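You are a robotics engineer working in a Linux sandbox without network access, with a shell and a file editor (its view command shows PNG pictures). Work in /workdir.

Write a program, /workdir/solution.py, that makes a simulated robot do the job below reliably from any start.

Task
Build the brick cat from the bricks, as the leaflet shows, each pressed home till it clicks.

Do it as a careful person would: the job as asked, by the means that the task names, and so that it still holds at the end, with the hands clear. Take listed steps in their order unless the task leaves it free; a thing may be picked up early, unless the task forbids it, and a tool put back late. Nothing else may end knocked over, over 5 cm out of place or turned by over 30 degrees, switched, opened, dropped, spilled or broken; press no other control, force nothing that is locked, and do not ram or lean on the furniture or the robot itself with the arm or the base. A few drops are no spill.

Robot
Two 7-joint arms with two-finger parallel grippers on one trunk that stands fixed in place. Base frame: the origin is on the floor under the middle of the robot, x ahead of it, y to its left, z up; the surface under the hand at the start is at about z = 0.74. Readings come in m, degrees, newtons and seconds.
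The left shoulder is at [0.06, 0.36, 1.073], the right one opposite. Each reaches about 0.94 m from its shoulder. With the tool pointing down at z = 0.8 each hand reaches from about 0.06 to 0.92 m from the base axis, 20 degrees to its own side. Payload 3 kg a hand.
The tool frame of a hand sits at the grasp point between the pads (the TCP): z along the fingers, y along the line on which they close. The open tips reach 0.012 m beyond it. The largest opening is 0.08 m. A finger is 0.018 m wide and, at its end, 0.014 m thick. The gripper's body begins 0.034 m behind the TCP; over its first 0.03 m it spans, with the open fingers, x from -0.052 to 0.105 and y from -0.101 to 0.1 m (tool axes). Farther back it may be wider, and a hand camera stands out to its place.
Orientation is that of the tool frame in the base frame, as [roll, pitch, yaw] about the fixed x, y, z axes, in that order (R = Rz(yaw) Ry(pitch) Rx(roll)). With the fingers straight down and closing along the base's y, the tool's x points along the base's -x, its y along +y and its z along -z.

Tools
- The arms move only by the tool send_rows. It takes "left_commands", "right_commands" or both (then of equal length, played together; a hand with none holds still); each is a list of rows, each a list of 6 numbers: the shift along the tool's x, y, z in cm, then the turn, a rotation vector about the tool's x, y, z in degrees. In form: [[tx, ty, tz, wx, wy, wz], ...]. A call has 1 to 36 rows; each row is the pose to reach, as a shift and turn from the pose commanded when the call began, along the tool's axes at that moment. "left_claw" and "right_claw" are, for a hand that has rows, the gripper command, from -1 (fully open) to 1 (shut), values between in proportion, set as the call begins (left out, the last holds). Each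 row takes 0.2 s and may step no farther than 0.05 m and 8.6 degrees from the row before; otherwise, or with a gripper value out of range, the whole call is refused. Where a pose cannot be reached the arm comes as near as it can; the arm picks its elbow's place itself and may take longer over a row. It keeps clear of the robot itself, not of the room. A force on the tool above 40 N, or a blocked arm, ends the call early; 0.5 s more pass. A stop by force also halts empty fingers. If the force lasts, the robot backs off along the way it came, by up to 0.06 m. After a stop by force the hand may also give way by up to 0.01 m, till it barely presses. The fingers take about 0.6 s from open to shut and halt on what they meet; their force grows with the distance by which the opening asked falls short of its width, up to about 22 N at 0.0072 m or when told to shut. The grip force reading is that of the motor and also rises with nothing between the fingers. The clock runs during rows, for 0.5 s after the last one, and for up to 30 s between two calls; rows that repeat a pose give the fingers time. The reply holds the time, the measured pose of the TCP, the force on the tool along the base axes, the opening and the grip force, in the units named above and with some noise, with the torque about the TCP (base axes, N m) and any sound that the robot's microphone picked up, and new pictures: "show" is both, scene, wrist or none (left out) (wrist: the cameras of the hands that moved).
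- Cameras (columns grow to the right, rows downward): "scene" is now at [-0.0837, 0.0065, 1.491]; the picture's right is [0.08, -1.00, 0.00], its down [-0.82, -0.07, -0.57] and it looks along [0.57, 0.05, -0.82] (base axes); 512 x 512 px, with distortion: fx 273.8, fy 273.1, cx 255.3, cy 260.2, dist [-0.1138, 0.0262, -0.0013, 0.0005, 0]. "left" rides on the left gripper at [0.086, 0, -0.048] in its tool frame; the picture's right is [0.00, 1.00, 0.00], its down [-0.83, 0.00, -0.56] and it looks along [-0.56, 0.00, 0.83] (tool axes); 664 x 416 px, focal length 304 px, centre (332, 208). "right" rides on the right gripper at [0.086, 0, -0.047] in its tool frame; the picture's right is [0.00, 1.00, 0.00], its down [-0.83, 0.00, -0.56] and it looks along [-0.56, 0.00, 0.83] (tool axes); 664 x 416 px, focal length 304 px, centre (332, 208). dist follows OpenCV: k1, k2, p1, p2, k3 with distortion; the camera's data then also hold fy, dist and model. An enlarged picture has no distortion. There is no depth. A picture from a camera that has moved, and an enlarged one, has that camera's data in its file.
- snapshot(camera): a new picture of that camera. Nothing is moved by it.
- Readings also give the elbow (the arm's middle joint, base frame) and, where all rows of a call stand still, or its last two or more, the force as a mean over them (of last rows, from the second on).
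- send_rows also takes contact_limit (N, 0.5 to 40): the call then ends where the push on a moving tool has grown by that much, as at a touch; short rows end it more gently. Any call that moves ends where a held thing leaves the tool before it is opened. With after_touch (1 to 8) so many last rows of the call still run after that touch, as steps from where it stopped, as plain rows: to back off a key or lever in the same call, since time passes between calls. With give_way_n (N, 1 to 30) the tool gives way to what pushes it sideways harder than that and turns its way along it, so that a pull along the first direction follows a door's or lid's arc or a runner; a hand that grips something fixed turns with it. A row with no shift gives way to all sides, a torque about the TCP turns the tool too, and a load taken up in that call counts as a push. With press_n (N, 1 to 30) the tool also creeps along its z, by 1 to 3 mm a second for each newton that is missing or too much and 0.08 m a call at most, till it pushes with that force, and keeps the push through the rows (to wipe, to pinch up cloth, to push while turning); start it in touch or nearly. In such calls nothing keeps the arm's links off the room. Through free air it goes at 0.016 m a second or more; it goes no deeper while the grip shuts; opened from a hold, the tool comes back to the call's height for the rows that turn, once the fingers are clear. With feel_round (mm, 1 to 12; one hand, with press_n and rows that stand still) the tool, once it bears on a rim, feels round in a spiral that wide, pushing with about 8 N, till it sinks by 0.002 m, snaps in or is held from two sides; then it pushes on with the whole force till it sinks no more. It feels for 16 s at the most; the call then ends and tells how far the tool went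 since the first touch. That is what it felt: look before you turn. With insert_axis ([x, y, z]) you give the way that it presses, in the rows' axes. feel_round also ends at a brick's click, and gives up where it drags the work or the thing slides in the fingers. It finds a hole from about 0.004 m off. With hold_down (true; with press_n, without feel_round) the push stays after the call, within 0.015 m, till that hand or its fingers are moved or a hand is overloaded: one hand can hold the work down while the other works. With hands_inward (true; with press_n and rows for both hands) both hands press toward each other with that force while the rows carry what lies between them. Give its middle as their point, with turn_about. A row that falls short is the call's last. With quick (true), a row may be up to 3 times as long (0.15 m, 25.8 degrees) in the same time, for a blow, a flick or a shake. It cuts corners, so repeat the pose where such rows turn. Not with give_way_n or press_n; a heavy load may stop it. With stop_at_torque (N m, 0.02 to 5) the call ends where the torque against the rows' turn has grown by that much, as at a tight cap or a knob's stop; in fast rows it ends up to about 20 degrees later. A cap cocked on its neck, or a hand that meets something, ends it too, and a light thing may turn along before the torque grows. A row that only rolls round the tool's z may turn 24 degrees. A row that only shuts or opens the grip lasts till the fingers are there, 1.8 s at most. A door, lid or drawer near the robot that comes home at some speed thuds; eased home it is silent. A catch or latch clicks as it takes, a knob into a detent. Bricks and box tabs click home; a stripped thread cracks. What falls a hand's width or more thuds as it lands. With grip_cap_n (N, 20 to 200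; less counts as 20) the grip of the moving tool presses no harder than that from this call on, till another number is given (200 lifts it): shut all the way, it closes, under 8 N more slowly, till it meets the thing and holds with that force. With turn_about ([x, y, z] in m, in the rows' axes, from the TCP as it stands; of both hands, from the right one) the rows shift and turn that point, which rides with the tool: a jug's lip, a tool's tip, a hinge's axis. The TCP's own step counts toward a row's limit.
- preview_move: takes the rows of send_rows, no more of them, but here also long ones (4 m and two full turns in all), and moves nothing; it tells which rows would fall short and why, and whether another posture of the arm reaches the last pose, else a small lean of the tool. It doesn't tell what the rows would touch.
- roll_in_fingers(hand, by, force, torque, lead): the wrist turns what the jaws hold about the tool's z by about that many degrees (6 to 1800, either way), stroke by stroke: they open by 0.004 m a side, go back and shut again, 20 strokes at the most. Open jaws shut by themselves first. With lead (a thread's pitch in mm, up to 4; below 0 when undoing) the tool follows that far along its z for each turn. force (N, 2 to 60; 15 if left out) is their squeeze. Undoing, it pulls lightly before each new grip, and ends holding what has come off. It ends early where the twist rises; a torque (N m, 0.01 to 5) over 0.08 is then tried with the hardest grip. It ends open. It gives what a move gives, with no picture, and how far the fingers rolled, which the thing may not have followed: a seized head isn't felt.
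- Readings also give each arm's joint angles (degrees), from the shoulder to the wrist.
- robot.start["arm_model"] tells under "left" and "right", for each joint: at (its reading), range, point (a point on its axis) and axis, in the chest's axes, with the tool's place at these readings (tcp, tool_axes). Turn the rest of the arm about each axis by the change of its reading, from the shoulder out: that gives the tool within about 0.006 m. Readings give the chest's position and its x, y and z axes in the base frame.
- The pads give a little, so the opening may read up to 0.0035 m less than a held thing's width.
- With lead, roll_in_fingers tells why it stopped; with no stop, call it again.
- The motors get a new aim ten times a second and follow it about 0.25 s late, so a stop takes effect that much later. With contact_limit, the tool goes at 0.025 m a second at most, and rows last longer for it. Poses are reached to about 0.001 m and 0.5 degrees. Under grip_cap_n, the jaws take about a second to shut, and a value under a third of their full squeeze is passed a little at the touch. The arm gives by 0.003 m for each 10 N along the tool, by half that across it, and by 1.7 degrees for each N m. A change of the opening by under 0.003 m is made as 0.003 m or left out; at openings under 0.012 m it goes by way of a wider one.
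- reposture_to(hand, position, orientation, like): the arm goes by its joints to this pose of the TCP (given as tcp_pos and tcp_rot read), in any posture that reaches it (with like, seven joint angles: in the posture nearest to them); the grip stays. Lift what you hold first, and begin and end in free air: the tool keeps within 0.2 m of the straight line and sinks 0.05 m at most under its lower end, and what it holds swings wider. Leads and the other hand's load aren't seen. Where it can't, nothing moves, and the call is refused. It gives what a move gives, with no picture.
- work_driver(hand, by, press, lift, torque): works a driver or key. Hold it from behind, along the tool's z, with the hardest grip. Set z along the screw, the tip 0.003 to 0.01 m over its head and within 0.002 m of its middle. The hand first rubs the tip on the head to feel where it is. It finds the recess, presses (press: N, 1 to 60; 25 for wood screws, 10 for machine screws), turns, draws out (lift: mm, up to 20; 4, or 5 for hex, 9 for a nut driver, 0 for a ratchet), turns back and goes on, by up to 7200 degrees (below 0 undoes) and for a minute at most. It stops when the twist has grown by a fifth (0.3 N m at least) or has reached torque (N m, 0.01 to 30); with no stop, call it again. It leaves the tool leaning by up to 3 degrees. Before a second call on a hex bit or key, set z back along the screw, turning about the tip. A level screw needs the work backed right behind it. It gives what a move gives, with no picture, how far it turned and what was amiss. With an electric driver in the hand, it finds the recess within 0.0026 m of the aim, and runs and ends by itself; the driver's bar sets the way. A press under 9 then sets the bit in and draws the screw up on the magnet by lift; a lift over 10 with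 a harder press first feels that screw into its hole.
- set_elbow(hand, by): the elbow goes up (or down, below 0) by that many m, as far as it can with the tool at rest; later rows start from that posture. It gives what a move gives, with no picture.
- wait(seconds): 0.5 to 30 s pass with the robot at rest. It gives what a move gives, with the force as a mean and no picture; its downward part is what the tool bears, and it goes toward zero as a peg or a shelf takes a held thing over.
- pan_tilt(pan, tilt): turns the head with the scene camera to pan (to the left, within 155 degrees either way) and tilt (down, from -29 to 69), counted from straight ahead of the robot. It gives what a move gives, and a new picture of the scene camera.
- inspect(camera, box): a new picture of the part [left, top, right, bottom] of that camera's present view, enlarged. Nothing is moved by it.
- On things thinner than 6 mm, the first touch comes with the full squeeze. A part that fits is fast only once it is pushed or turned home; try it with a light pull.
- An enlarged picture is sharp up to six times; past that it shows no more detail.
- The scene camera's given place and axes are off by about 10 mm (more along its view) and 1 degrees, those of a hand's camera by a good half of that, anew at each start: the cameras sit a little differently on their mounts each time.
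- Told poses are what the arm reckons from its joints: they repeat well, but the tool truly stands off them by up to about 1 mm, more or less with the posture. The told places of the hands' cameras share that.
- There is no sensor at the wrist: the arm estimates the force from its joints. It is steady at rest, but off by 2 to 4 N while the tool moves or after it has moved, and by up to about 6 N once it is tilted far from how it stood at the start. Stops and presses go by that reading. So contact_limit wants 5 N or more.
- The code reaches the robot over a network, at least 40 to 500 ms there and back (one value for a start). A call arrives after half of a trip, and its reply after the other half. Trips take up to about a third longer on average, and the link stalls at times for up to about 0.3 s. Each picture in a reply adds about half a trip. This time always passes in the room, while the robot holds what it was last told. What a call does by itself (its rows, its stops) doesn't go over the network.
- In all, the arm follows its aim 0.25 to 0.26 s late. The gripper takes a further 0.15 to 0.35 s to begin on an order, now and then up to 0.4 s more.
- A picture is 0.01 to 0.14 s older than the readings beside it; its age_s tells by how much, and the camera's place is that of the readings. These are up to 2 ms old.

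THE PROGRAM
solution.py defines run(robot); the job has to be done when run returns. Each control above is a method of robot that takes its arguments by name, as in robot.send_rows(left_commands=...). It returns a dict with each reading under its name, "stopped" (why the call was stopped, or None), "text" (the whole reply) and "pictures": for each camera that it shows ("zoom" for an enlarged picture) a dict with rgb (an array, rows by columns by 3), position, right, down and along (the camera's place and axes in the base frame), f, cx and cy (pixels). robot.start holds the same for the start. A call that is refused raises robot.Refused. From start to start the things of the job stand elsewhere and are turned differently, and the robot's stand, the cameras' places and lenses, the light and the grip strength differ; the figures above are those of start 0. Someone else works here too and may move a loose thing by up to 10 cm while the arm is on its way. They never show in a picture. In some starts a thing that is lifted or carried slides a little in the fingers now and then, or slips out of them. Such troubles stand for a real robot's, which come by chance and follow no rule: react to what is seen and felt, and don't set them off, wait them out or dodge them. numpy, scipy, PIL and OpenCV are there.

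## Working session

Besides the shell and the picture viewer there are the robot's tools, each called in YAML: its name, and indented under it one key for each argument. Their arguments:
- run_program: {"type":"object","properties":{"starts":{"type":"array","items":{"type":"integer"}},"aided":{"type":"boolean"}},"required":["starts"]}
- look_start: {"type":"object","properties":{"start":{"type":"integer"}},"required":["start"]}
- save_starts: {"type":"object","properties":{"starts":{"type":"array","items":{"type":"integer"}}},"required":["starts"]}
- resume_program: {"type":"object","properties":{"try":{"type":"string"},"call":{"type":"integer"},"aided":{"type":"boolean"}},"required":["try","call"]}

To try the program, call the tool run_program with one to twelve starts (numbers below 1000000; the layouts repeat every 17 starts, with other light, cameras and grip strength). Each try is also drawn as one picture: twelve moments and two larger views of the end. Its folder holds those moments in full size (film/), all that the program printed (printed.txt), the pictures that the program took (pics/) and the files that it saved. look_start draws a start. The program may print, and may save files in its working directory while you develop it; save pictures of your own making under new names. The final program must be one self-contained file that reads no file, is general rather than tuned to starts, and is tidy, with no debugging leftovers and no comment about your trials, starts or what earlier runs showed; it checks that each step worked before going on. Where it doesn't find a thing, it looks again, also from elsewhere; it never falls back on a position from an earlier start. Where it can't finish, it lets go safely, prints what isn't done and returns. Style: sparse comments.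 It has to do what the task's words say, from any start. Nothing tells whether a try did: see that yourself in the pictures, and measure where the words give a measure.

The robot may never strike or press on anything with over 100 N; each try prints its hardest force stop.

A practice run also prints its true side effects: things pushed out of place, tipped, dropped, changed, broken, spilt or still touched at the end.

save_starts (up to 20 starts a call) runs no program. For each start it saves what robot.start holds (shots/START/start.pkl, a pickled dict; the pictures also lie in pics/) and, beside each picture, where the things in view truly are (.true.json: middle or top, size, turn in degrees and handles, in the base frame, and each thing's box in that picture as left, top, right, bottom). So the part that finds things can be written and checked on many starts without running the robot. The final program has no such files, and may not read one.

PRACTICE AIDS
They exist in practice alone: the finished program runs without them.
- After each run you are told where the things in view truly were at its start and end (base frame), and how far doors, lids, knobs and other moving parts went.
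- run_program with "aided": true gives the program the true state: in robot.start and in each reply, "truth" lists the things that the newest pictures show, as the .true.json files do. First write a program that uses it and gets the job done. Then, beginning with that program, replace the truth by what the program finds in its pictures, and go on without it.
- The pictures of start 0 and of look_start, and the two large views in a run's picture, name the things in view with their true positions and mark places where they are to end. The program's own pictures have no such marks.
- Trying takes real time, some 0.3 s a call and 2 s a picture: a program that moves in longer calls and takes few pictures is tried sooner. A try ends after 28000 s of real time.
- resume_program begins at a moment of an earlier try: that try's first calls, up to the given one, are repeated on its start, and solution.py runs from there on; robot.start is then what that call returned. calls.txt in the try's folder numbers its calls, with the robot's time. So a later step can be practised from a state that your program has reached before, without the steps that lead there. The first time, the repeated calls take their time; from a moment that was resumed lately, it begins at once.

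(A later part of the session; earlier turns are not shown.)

run_program:
  starts: [17,5]

```text
start 17: the program ran to its end; ended at 214 s after 107 calls; force stops 0; side effects: brick cat is still touched; picture: runs/013_start17/film.png
truly, at the start (base frame, m): green base plate middle [0.742, 0.012, 0.745], turned -93.0 degrees; white two-by-two brick middle [0.607, -0.114, 0.752], turned 96.0 degrees; white two-by-two brick middle [0.581, 0.075, 0.752], turned 66.0 degrees; orange two-by-six brick middle [0.787, -0.196, 0.752], turned 70.0 degrees; orange two-by-four brick middle [0.711, -0.271, 0.752], turned 79.0 degrees; white two-by-two brick middle [0.789, 0.192, 0.752], turned 101.0 degrees; red two-by-two building plate middle [0.735, 0.241, 0.745], turned 86.0 degrees; brown one-by-two brick middle [0.688, -0.137, 0.752], turned 78.0 degrees; orange two-by-three brick middle [0.835, 0.289, 0.752], turned 80.0 degrees; white one-by-two brick middle [0.597, 0.302, 0.752], turned 121.0 degrees; orange two-by-four brick middle [0.714, 0.325, 0.752], turned -99.0 degrees; pink one-by-two building tile middle [0.636, -0.257, 0.743], turned -81.0 degrees; brown one-by-two sloped brick middle [0.677, 0.161, 0.752], turned 83.0 degrees; brown one-by-two sloped brick middle [0.633, 0.119, 0.752], turned 112.0 degrees
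truly, at the end (base frame, m): green base plate middle [0.72, 0.015, 0.745], turned -93.0 degrees; white two-by-two brick middle [0.721, 0.046, 0.762], turned 87.0 degrees; white two-by-two brick middle [0.718, -0.017, 0.758], turned 87.0 degrees; orange two-by-six brick middle [0.787, -0.196, 0.752], turned 70.0 degrees; orange two-by-four brick middle [0.711, -0.271, 0.752], turned 79.0 degrees; white two-by-two brick middle [0.789, 0.192, 0.752], turned 101.0 degrees; red two-by-two building plate middle [0.735, 0.241, 0.745], turned 86.0 degrees; brown one-by-two brick middle [0.688, -0.137, 0.752], turned 78.0 degrees; orange two-by-three brick middle [0.835, 0.289, 0.752], turned 80.0 degrees; white one-by-two brick middle [0.597, 0.302, 0.752], turned 121.0 degrees; orange two-by-four brick middle [0.714, 0.325, 0.752], turned -99.0 degrees; pink one-by-two building tile middle [0.636, -0.257, 0.743], turned -81.0 degrees; brown one-by-two sloped brick middle [0.677, 0.161, 0.752], turned 83.0 degrees; brown one-by-two sloped brick middle [0.633, 0.119, 0.752], turned 112.0 degrees; leaflet middle [1.039, 0.016, 0.873], turned -82.0 degrees
Traceback (most recent call last):
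  File "solution.py", line 1261, in harness
    try: job(p)
         ~~~^^^
  File "solution.py", line 1306, in job
    while b.done < len(CAT): b.add_next()
                             ~~~~~~~~~~^^
  File "solution.py", line 1251, in g
    try: r = f(*a, **k)
             ~^^^^^^^^^
  File "solution.py", line 1215, in add_next
    self.attach(plan.arm, at)
    ~~~~~~~~~~~^^^^^^^^^^^^^^
  File "solution.py", line 1109, in attach
    self.line_up(arm, at, home)
    ~~~~~~~~~~~~^^^^^^^^^^^^^^^
  File "solution.py", line 1298, in line_up
    if not ok: raise Trouble('no click')
               ^^^^^^^^^^^^^^^^^^^^^^^^^
<run_path>.Trouble: no click

start 5: the program ran to its end; ended at 634 s after 381 calls; force stops 1, the hardest at 40 N; side effects: none; picture: runs/013_start5/film.png
truly, at the start (base frame, m): green base plate middle [0.701, -0.032, 0.745], turned -108.0 degrees; white two-by-two brick middle [0.735, -0.147, 0.752], turned 106.0 degrees; white two-by-two brick middle [0.601, 0.071, 0.752], turned 63.0 degrees; orange two-by-six brick middle [0.788, -0.158, 0.752], turned 90.0 degrees; orange two-by-four brick middle [0.591, -0.242, 0.752], turned 111.0 degrees; white two-by-two brick middle [0.731, 0.162, 0.752], turned 80.0 degrees; red two-by-two building plate middle [0.796, 0.282, 0.745], turned 72.0 degrees; brown one-by-two brick middle [0.589, -0.084, 0.752], turned 84.0 degrees; orange two-by-three brick middle [0.85, 0.249, 0.752], turned 85.0 degrees; white one-by-two brick middle [0.563, 0.221, 0.752], turned 97.0 degrees; orange two-by-four brick middle [0.727, 0.289, 0.752], turned -92.0 degrees; pink one-by-two building tile middle [0.578, -0.173, 0.743], turned -85.0 degrees; brown one-by-two sloped brick middle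 [0.652, 0.125, 0.752], turned 84.0 degrees; brown one-by-two sloped brick middle [0.791, 0.187, 0.752], turned 75.0 degrees
truly, at the end (base frame, m): green base plate middle [0.707, -0.033, 0.745], turned -108.0 degrees; white two-by-two brick middle [0.697, -0.064, 0.758], turned 72.0 degrees; white two-by-two brick middle [0.716, -0.003, 0.758], turned 72.0 degrees; orange two-by-six brick middle [0.707, -0.033, 0.777], turned 72.0 degrees; orange two-by-four brick middle [0.712, -0.018, 0.797], turned 72.0 degrees; white two-by-two brick middle [0.697, -0.064, 0.797], turned 72.0 degrees; red two-by-two building plate middle [0.697, -0.064, 0.809], turned -18.0 degrees; brown one-by-two brick middle [0.719, 0.005, 0.816], turned 163.0 degrees; orange two-by-three brick middle [0.694, -0.072, 0.823], turned 72.0 degrees; white one-by-two brick middle [0.719, 0.005, 0.835], turned 163.0 degrees; orange two-by-four brick middle [0.696, -0.064, 0.842], turned -18.0 degrees; pink one-by-two building tile middle [0.689, -0.087, 0.833], turned -18.0 degrees; brown one-by-two sloped brick middle [0.717, -0.071, 0.864], turned -107.0 degrees; brown one-by-two sloped brick middle [0.602, -0.173, 0.749], turned -33.0 degrees; leaflet middle [1.012, -0.05, 0.873], turned -78.0 degrees
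```

```bash
cd /workdir; grep -v "refine\|STATE\|find_\|take_stock" runs/013_start17/log.txt | sed 's/ brick//g' | cut -c1-170 | head -120
```

```text
[16] fit_mount 0s [ 7.1  -2.32  1.98  0.18 -0.21  0.14] (741.5,12.5,741.0|-92.3) 0.97
[25] fit_mount 0s [-4.19  0.42  7.91 -0.3   0.06  0.41] (742.2,12.6,741.0|-92.2) 1.55
[45] survey 83s orange 2x4 (714.1,324.8,741.0|81.8) 0.88; white 2x2 (582.4,74.1,741.0|66.2) 0.92; white 2x2 (790.0,192.2,741.0|11.4) 0.91; red 2x2 plate (735.3,240.8,741.
[48] watch_base 0s (741.9,12.6,740.8|-92.2) [-0.03 -0.02]
[52] send_rows ["stopped in row 11 (left hand): the force on the tool changed by as much as was asked; the commanded pose now lies on the row's line, as far along as the 
[55] pick 25s left green base plate (742.1,12.4,740.8|-92.3) grip [ 0.  0. 13.] [ -0.03  -0.02 -92.3 ] op 0.0624 held [ 0.19  0.   13.06]
[59] shift_base 39s (714.2,12.6,741.0|-92.2)
[67] pick 32s left white 2x2 (581.2,75.1,741.0|66.4) grip [ 0.  0. 20.] [   0.     -0.   -203.64] op 0.0307 held [-0.92  0.   20.59]
[70] watch_held 2s [-1.   -0.01 20.84] [ 0.44 -0.41] yaw -0.33
[70] watch_base 0s (714.4,12.9,741.2|-92.1) [ 0.14 -0.21]
[73]   servo [-0.06 -0.08  0.49 -0.3  -0.21 -0.25]
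[74]   servo [-0.06  0.02 -0.51  0.3   0.29  0.25]
[75]   servo [ 0.05  0.21  0.39 -0.2  -0.21 -0.25]
[76]   servo [ 0.13 -0.29 -0.01  0.1   0.09  0.15]
[77]   servo [ 0.13 -0.19 -0.01  0.1   0.09  0.15]
[79] watch_held 2s [-0.94 -0.   20.81] [ 0.21 -0.29] yaw -0.37
[79] watch_base 0s (714.0,12.9,741.4|-92.1) [ 0.06 -0.07]
[79]   low-vs-high [-0.32 -0.1  -0.14 -0.05 -0.13  0.01]
[80]    {'press_n': 7}  [ 0.14 -0.51  3.21] [0.   0.19 0.15] [-0.1 -0.9  7. ] 0.0307
[81] send_rows ['heard: click']
[81]    {'press_n': 14} click [ 0.84 -0.51 -0.09] [-0.1   0.29  0.05] [-2.  -0.8 13.1] 0.0307
[82]    unload [ 0.24 -0.51 -0.19] [-0.9 -0.2  6.3]
[83]    unload [-0.26 -0.41  0.71] [ 0.  -0.8  1.9]
[93] pick 27s right white 2x2 (606.8,-113.5,741.0|6.1) grip [ 0.  0. 20.] [ 0.   -0.   96.11] op 0.0307 held [-0.43  0.   20.4 ]
[96] watch_held 3s [-0.6  -0.19 20.36] [-0.37 -0.13] yaw -0.21
[96] watch_base 0s (715.0,11.9,741.4|-92.4) [ 0.02 -0.05]
[99]   servo [ 0.12 -0.05 -0.08  0.09  0.29 -0.  ]
[101] watch_held 2s [-0.59 -0.17 20.35] [-0.27 -0.08] yaw -0.29
[101] watch_base 0s (714.7,12.4,741.2|-92.4) [0.05 0.03]
[101]   low-vs-high [-0.41  0.25  0.11 -0.03 -0.03  0.14]
[102]    {'press_n': 7}  [1.64 0.48 3.78] [-0.11 -0.01 -0.  ] [-1.2 -2.6  7.8] 0.0307
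[103]    {'press_n': 14}  [1.84 0.58 3.68] [-0.11 -0.11  0.1 ] [-1.5 -3.6 14.2] 0.0307
[104]    {'press_n': 21}  [2.14 0.78 3.68] [-0.11 -0.11  0.1 ] [-4.  -5.5 19.7] 0.0307
[105]    {'press_n': 30}  [3.34 1.38 3.68] [ 0.19 -0.11  0.1 ] [-6.7 -7.9 31. ] 0.0307
[106] send_rows ['the right tool went since the first touch: [0.0017, 0.0024, 0.0]']
[106]    {'press_n': 30, 'feel_round': 3}  [4.84 3.88 3.58] [0.1  0.09 0.9 ] [-0.9 -0.5  8.6] 0.0307
[107]    unload [5.24 2.68 3.68] [1.8 0.5 2.9]
[107] add_next TROUBLE no click
[107] Traceback (most recent call last):
  File "solution.py", line 1261, in harness
    try: job(p)
         ~~~^^^
  File "solution.py", line 1306, in job
    while b.done < len(CAT): b.add_next()
                             ~~~~~~~~~~^^
  File "solution.py", line 1251, in g
    try: r = f(*a, **k)
             ~^^^^^^^^^
  File "solution.py", line 1215, in add_next
    self.attach(plan.arm, at)
    ~~~~~~~~~~~^^^^^^^^^^^^^^
  File "solution.py", line 1109, in attach
    self.line_up(arm, at, home)
    ~~~~~~~~~~~~^^^^^^^^^^^^^^^
  File "solution.py", line 1298, in line_up
    if not ok: raise Trouble('no click')
               ^^^^^^^^^^^^^^^^^^^^^^^^^
<run_path>.Trouble: no click

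[107] real 386s cpu 59s
```

```bash
cd /workdir; ls; wc -l src/*.py exp/*.py
```

```text
colstat.py
dev.py
ed.py
exp
fake.py
leaflets.json
lib.py
mosaic.py
pics
runs
sheet.py
shots
solution.py
src
start0
t1.py
t2.py
t3.py
t4.py
t5.py
tab.py
tp.py
   69 src/a_head.py
  168 src/b_parts.py
  163 src/c_view.py
  247 src/d_find.py
   91 src/e_arm.py
  102 src/f_plan.py
  152 src/g_table.py
  223 src/h_build.py
   60 exp/aided.py
   53 exp/base.py
   29 exp/collect.py
   27 exp/full.py
   10 exp/survey.py
   50 exp/tail.py
   15 exp/watch.py
 1459 total
```

```bash
cd /workdir; cat src/h_build.py
```

```text
# ---------------------------------------------------------------- building

SIGHT_HEIGHT, HOVER_HEIGHT = 36 * MM, STUD_HEIGHT + 2.2 * MM
BASE_SHIFT = 0.042


def raised(tool, height):
    return shifted(tool, height * UP)


def backed(tool, distance):
    return tool @ frame((0, 0, -distance))


class Builder(Bench):
    def pick(self, arm, piece, grip):
        self.travel(arm, backed(piece.pose @ grip.tool, 0.085), grip.opening)
        if piece.shape is BASE:
            piece.pose = self.watch_base(arm, [arm.look()])
        else:
            self.take_stock(arm, arm.look(), [(middle - 0.1, middle + 0.1) for middle in piece.place[:2]])
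            if piece not in self.loose:
                raise Trouble(f"the {piece.shape.name} is no longer where it was")
        arm.go(backed(piece.pose @ grip.tool, 0.031))
        pose, score, _ = settle(arm.look(), alone(piece.shape), piece.pose, self.things(piece))
        if score < 0.27 or norm((pose - piece.pose)[:3, 3]) > 2.5 * MM:
            raise Trouble(f"the {piece.shape.name} has moved")
        piece.pose, tool = pose, pose @ grip.tool
        if self.room(piece).clearance(tool, grip.opening) < 0.3 * MM:
            raise Trouble(f"there is no room for the fingers at the {piece.shape.name}")
        if piece.shape.height < BRICK:
            arm.go(backed(tool, 4 * MM), step=0.005, contact_limit=8)
            if not arm.move(backed(tool, -5 * MM), step=0.8 * MM, contact_limit=5):
                tool[2, 3] = max(arm.tool[2, 3] + 0.8 * MM, tool[2, 3] - 3 * MM)
            arm.go(raised(tool, 2 * MM), tool, step=MM)
        else:
            arm.go(tool, step=0.005, contact_limit=8)
        arm.set_opening(0)
        if not grip.width - 4.5 * MM < arm.opening < grip.opening - 7 * MM:
            arm.set_opening(grip.opening)
            raise Trouble(f"the fingers did not close well on the {piece.shape.name}")
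        held = inverse(arm.tool) @ piece.pose @ grip.tool @ inverse(grip.closed)
        held[1, 3] = 0
        arm.held, arm.width = Piece(piece.shape, held), max(grip.width, arm.opening)
        self.loose = [other for other in self.loose if other is not piece]
        arm.go(raised(arm.tool, 3 * MM if piece.shape is BASE else 0.02), step=0.01)

    def check_grip(self, arm):
        if arm.opening < 0.6 * arm.width:
            shape, arm.held = arm.held.shape, None
            raise Trouble(f"the {shape.name} slipped out of the fingers")

    def watch_held(self, arm):
        """Measures how the part sits in the fingers. Returns the pictures."""
        self.check_grip(arm)
        held, view = arm.held, arm.look()
        body, pose = alone(held.shape), arm.tool @ held.pose
        views = [view, arm.zoom(view, apply(pose, 1.35 * (held.shape.hull.corners - 0.01 * UP) + 0.01 * UP))]
        for far, step, turn, turn_step in ((9, 1, 24, 3), (1.2, 0.4, 3, 1)):
            moves = [nudge((x, 0, z, 0, pitch, 0)) for x, z, pitch in spread_of((far, step), (far, step), (turn, turn_step))]
            poses = arm.tool @ np.array(moves) @ inverse(arm.tool) @ pose
            pose = poses[Sighting(view, body, pose).scores(poses, 0.7 * step, 150).argmax()]
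        pose, score = refine(views, body, pose, (), (2, 2, 2, 2, 2, 2))
        if score < 0.2:
            raise Trouble(f"the {held.shape.name} sits badly in the fingers")
        held.pose = inverse(arm.tool) @ pose
        return views

    def watch_base(self, arm, views):
        """Measures where the cat stands, as this arm's camera sees it."""
        blockers = [(piece.shape, piece.pose) for piece in self.loose]
        blockers += [(arm.held.shape, arm.tool @ arm.held.pose)] if arm.held else []
        pose = search(views[0], self.cat(), self.base, blockers, ((5, 1, 3, 1),))
        pose, score = refine(views, self.cat(), pose, blockers, (3, 3, 1, 0.3, 0.3, 2))
        if score < 0.25:
            raise Trouble("the cat is not where it was")
        self.base = flat(*pose[:2, 3], self.table, yaw_of(pose))
        return pose

    def set_down(self, arm, goal):
        """Puts what the hand holds on the table."""
        tool = goal @ inverse(arm.held.pose)
        self.travel(arm, raised(tool, 0.035))
        self.check_grip(arm)
        if arm.move(raised(tool, 6 * MM), step=0.005, contact_limit=6):
            arm.move(raised(tool, -3 * MM), step=MM, contact_limit=5)
        self.check_grip(arm)
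        self.loose.append(Piece(arm.held.shape, goal))
        self.let_go(arm)

    def let_go(self, arm):
        arm.set_opening(min(arm.width + RELEASE, FULL_OPENING))
        arm.held = None
        arm.move(backed(arm.tool, 0.04), step=0.015)

    def way_in(self, at):
        """The sideways gap to keep on the way down, from a part that stands right beside the new one."""
        shape = CAT[self.done][0]
        for other, there in CAT[:self.done]:
            if abs(there[2, 3] - at[2, 3]) < MM and Room(0, [(other, there)]).gap(shape, at) < 2 * MM:
                return self.base[:3, :3] @ (at - there)[:3, 3] * 2 * MM / norm((at - there)[:3, 3])
        return np.zeros(3)

    def attach(self, arm, at):
        """Lines the held part up over its studs and presses it home."""
        shape = arm.held.shape
        self.travel(arm, raised(self.base @ at @ inverse(arm.held.pose), SIGHT_HEIGHT))
        seen = self.watch_base(arm, self.watch_held(arm))
        home = seen @ at @ inverse(arm.held.pose)
        if arm.slack(home) < -2 * MM or self.room().clearance(home, arm.width + RELEASE) < -0.5 * MM:
            raise Trouble(f"the {shape.name} cannot be set on as it is held")
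        aside = shifted(home, self.way_in(at))
        arm.go(raised(aside, 0.03), hold=0)
        arm.go(raised(aside, HOVER_HEIGHT), step=0.005, contact_limit=8)
        self.line_up(arm, at, home)

    def line_up(self, arm, at, home):
        for _ in range(4):
            arm.go(raised(home, HOVER_HEIGHT), hold=2)
            if norm((arm.tool - home)[:2, 3]) < 0.25 * MM and norm(turn_of(inverse(home) @ arm.tool)) < 0.35:
                break
        self.press(arm, at, home)

    def press(self, arm, at, home):
        reply = arm.send(np.zeros((8, 6)), press_n=22)
        if "click" not in reply["text"]:
            raise Trouble("no click")
        self.done += 1
        self.let_go(arm)

    def next_piece(self, shape, among):
        """Of like parts the one nearest to the cat goes first, before the cat can get in its way."""
        return min((piece for piece in among if piece.shape is shape), default=None,
                   key=lambda piece: norm(piece.place - self.base[:3, 3]))

    def plan_step(self, piece, step, base, others):
        things = self.fixtures(base, step) + [(other.shape, other.pose) for other in others if other is not piece]
        return plan_move(self.arms, piece, turns_of(piece.shape, base @ CAT[step][1]), Room(self.table, things))

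    def free_spots(self, shape, near, base, but=None):
        """Poses on the table, nearest first, that are well clear of everything and in easy reach."""
        room = Room(self.table, self.things(but) + self.fixtures(base, len(CAT)))
        places = [np.array([x, side * y]) for x in np.arange(0.58, 0.79, 0.02) for y in np.arange(0.12, 0.37, 0.02)
                  for side in SIDE.values()]
        for place in sorted(places, key=lambda place: norm(place - near[:2, 3])):
            for turn in (0, 30, -30, 60, -60, 90):
                spot = flat(*place, self.table, yaw_of(near) + turn)
                if room.gap(shape, spot) > 0.027:
                    yield spot

    def bring_out(self, piece, step, base):
        """Moves a part that cannot go straight onto the cat to a spot from which it can; or a part that blocks it."""
        others = [other for other in self.loose if other is not piece]
        spots = (spot for spot in self.free_spots(piece.shape, piece.pose, base, piece)
                 if (onward := self.plan_step(Piece(piece.shape, spot), step, base, others)) and onward.cost < 8)
        spots = list(itertools.islice(spots, 5))
        plan = plan_move(self.arms, piece, spots, self.room(piece), slanted=True)
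        if not plan and (unhindered := plan_move(self.arms, piece, spots, Room(self.table, self.fixtures()), True)):
            tool = piece.pose @ unhindered.grip.tool
            piece = min(others, key=lambda other: Room(0, [(other.shape, other.pose)]).clearance(tool, unhindered.grip.opening))
            spots = (spot for spot in self.free_spots(piece.shape, piece.pose, base) if norm((spot - tool)[:2, 3]) > 0.14)
            plan = plan_move(self.arms, piece, list(itertools.islice(spots, 10)), self.room(piece), slanted=True)
        if not plan:
            raise Trouble(f"the {piece.shape.name} cannot be reached")
        self.pick(plan.arm, piece, plan.grip)
        self.set_down(plan.arm, plan.goal)

    def building_site(self):
        """Where the plate should lie for both hands to reach all of the cat: here, or a little nearer."""
        def slack(shift):
            tools = [frame(apply(self.base, at[:3, 3]) + shift + 0.018 * UP, tool_axes(0)) for _, at in CAT]
            return min(arm.slack(tool) for arm in self.arms for tool in tools)

        shifts = sorted(spread_of((BASE_SHIFT, 0.007), (BASE_SHIFT, 0.007), (0, 1)), key=norm)
        if slack(shifts[0]) > 11 * MM:
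            return self.base
        return shifted(self.base, max((s for s in shifts if norm(s) <= BASE_SHIFT), key=lambda s: min(slack(s), 0.022)))

    def in_the_way(self, site):
        """The first part that the plate or the growing cat would cut off, or that lies out of reach; with its step."""
        left = list(self.loose)
        plate = Room(self.table, [(BASE, site)])
        for step in range(self.done, len(CAT)):
            if piece := self.next_piece(CAT[step][0], left):
                if plate.gap(piece.shape, piece.pose) < 8 * MM * (site is not self.base) or \
                        not self.plan_step(piece, step, site, left):
                    return piece, step
                left.remove(piece)

    def shift_base(self, site):
        piece = Piece(BASE, self.base)
        plan = plan_move(self.arms, piece, [site], self.room(piece), slanted=True)
        if not plan:
            raise Trouble("the base plate cannot be moved nearer")
        arm = plan.arm
        self.pick(arm, piece, plan.grip)
        arm.go(raised(site @ inverse(arm.held.pose), 2 * MM), step=0.004, contact_limit=8)
        arm.move(raised(arm.tool, -4 * MM), step=0.8 * MM, contact_limit=5)
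        self.base = site
        self.let_go(arm)

    def prepare(self):
        site = self.building_site()
        for _ in range(10):
            if not (blocked := self.in_the_way(site)):
                break
            self.bring_out(*blocked, site)
        if site is not self.base:
            self.shift_base(site)

    def add_next(self):
        shape = CAT[self.done][0]
        if not self.next_piece(shape, self.loose):
            self.survey()
        if not (piece := self.next_piece(shape, self.loose)):
            raise Trouble(f"the {shape.name} is not to be seen")
        if not (plan := self.plan_step(piece, self.done, self.base, self.loose)):
            return self.bring_out(piece, self.done, self.base)
        at = inverse(self.base) @ plan.goal
        self.pick(plan.arm, piece, plan.grip)
        self.attach(plan.arm, at)
```

```bash
cd /workdir; cat exp/full.py; cat exp/tail.py; cat exp/watch.py
```

```text
def experiment(p):
    def line_up(self, arm, at, home):
        for _ in range(5):
            arm.go(raised(home, HOVER_HEIGHT), hold=2)
            e = six(inverse(raised(home, HOVER_HEIGHT)) @ arm.tool); say(p, '  servo', e)
            if norm(e[:2]) < 0.25 and norm(e[3:]) < 0.35: break
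        STATES[p.n] = dict(state(self), home=home, at=at, arm=arm.name)
        h2 = self.watch_base(arm, self.watch_held(arm)) @ at @ inverse(arm.held.pose); say(p, '  low-vs-high', six(inverse(home) @ h2))
        h = arm.name; t0 = arm.tool
        def tell(tag, r): say(p, '  ', tag, 'click' if 'click' in r['text'] else '', (arm.tool - home)[:3, 3] / MM, turn_of(inverse(home) @ arm.tool), arm.force, arm.opening)
        ok = False
        for kw in (dict(press_n=7), dict(press_n=14), dict(press_n=21), dict(press_n=30), dict(press_n=30, feel_round=3)):
            r = arm.send(np.zeros((6, 6)), **kw); tell(kw, r)
            if 'click' in r['text']: ok = True; break
        for _ in range(3):
            if arm.force[2] > 3.5:
                arm.move(raised(arm.tool, arm.force[2] * 0.35 * MM), step=0.004); say(p, '   unload', (arm.tool - home)[:3, 3] / MM, arm.force)
        if not ok: raise Trouble('no click')
        self.done += 1
        self.let_go(arm)
    Builder.line_up = line_up
def run(robot):
    def job(p):
        watch_all(p); experiment(p)
        b = Builder(p); b.get_bearings(); b.survey(); b.prepare()
        while b.done < len(CAT): b.add_next()
    harness(robot, job)


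import pickle, time, traceback, os
np.set_printoptions(precision=2, suppress=True, linewidth=200)
class Proxy:
    def __init__(s, robot, n=0):
        s._r, s.start, s.Refused, s.n, s.log = robot, robot.start, robot.Refused, n, {}
        s.log[n] = ('start', {}, s.strip(robot.start))
    def strip(s, r):
        r = dict(r); r['pictures'] = {k: {a: b for a, b in p.items() if a != 'rgb'} for k, p in (r.get('pictures') or {}).items()}; return r
    def __getattr__(s, name):
        def call(**kw):
            r = getattr(s._r, name)(**kw); s.n += 1; s.log[s.n] = (name, kw, s.strip(r))
            extra = [l for l in r['text'].split('\n') if l.startswith(('heard', 'stopped', 'the ')) or 'reach' in l or 'short' in l]
            if extra: say(s, name, extra)
            return r
        return call
LOG = []
def say(p, *a):
    LOG.append(f'[{p.n}] ' + ' '.join(str(x) for x in a))
def pp(P): return f'({P[0,3]*1e3:.1f},{P[1,3]*1e3:.1f},{P[2,3]*1e3:.1f}|{yaw_of(P):.1f})'
def six(P): return np.r_[P[:3, 3] / MM, turn_of(P)]
def state(b):
    return dict(table=b.table, base=b.base, leaflet=b.leaflet, done=b.done, loose=[(p.shape.name, p.pose, p.score) for p in b.loose],
                mounts=[a.mount for a in b.arms], held=[a.held and (a.held.shape.name, a.held.pose) for a in b.arms])
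def restore(b, d):
    S = {s.name: s for s in LOOSE_SHAPES + [BASE]}
    b.table, b.base, b.leaflet, b.done = d['table'], d['base'], d['leaflet'], d['done']
    b.loose = [Piece(S[n], P, sc) for n, P, sc in d['loose']]
    for a, m, h in zip(b.arms, d['mounts'], d['held']): a.mount = m; a.held = h and Piece(S[h[0]], h[1])
STATES = {}
def watch(p, owner, name, show):
    f = getattr(owner, name) if owner else globals()[name]
    def g(*a, **k):
        t = time.time()
        try: r = f(*a, **k)
        except Trouble as e:
            say(p, name, 'TROUBLE', e); raise
        m = show(r, *a)
        if m is not None: say(p, name, f'{time.time()-t:.0f}s', m)
        return r
    if owner: setattr(owner, name, g)
    else: globals()[name] = g
def harness(robot, job, n=0):
    p = Proxy(robot, n); t = time.time()
    try: job(p)
    except BaseException: say(p, traceback.format_exc()); print(traceback.format_exc()[-900:])
    finally:
        say(p, f'real {time.time()-t:.0f}s cpu {time.process_time():.0f}s')
        pickle.dump(dict(calls=p.log, states=STATES), open('log.pkl', 'wb')); open('log.txt', 'w').write('\n'.join(LOG) + '\n')
def watch_all(p):
    watch(p, None, 'find_leaflet', lambda r, *a: f'{pp(r[0] @ flat(0,.0965,0))} {r[1]:.2f}')
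    watch(p, None, 'find_base', lambda r, *a: 'None' if r is None else pp(r))
    watch(p, None, 'fit_mount', lambda r, *a: f'{six(r[0])} {pp(r[1])} {r[2]:.2f}')
    watch(p, None, 'refine', lambda r, v, b, *a: f'{b[0][0].name} x{len(b)} {r[1]:.2f}')
    watch(p, Bench, 'take_stock', lambda r, b, *a: f'{len(b.loose)} {[s.name for s in b.missing()][:3]}')
    watch(p, Bench, 'survey', lambda r, b: '; '.join(f'{q.shape.name} {pp(q.pose)} {q.score:.2f}' for q in b.loose))
    watch(p, Builder, 'pick', lambda r, b, arm, q, g: f'{arm.name} {q.shape.name} {pp(q.pose)} grip {g.tool[:3,3]/MM} {arm.coordinates(q.pose@g.tool)[3:]} op {arm.opening} held {arm.held.pose[:3,3]/MM}')
    watch(p, Builder, 'watch_held', lambda r, b, arm: f'{arm.held.pose[:3,3]/MM} {turn_of(arm.tool@arm.held.pose@flat(0,0,0,-yaw_of(arm.tool@arm.held.pose)))[:2]} yaw {wrap(yaw_of(arm.held.pose),90):.2f}')
    watch(p, Builder, 'watch_base', lambda r, b, arm, v: f'{pp(r)} {turn_of(r@flat(0,0,0,-yaw_of(r)))[:2]}')
    watch(p, Builder, 'set_down', lambda r, b, arm, g: pp(g))
    watch(p, Builder, 'shift_base', lambda r, b, g: pp(g))
    def keep(r, b, *a): STATES[p.n] = state(b); return f'STATE done {b.done}'
    for n in ('prepare', 'add_next'): watch(p, Builder, n, keep)
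    watch(p, Builder, 'get_bearings', keep); watch(p, Builder, 'pick', keep)
```

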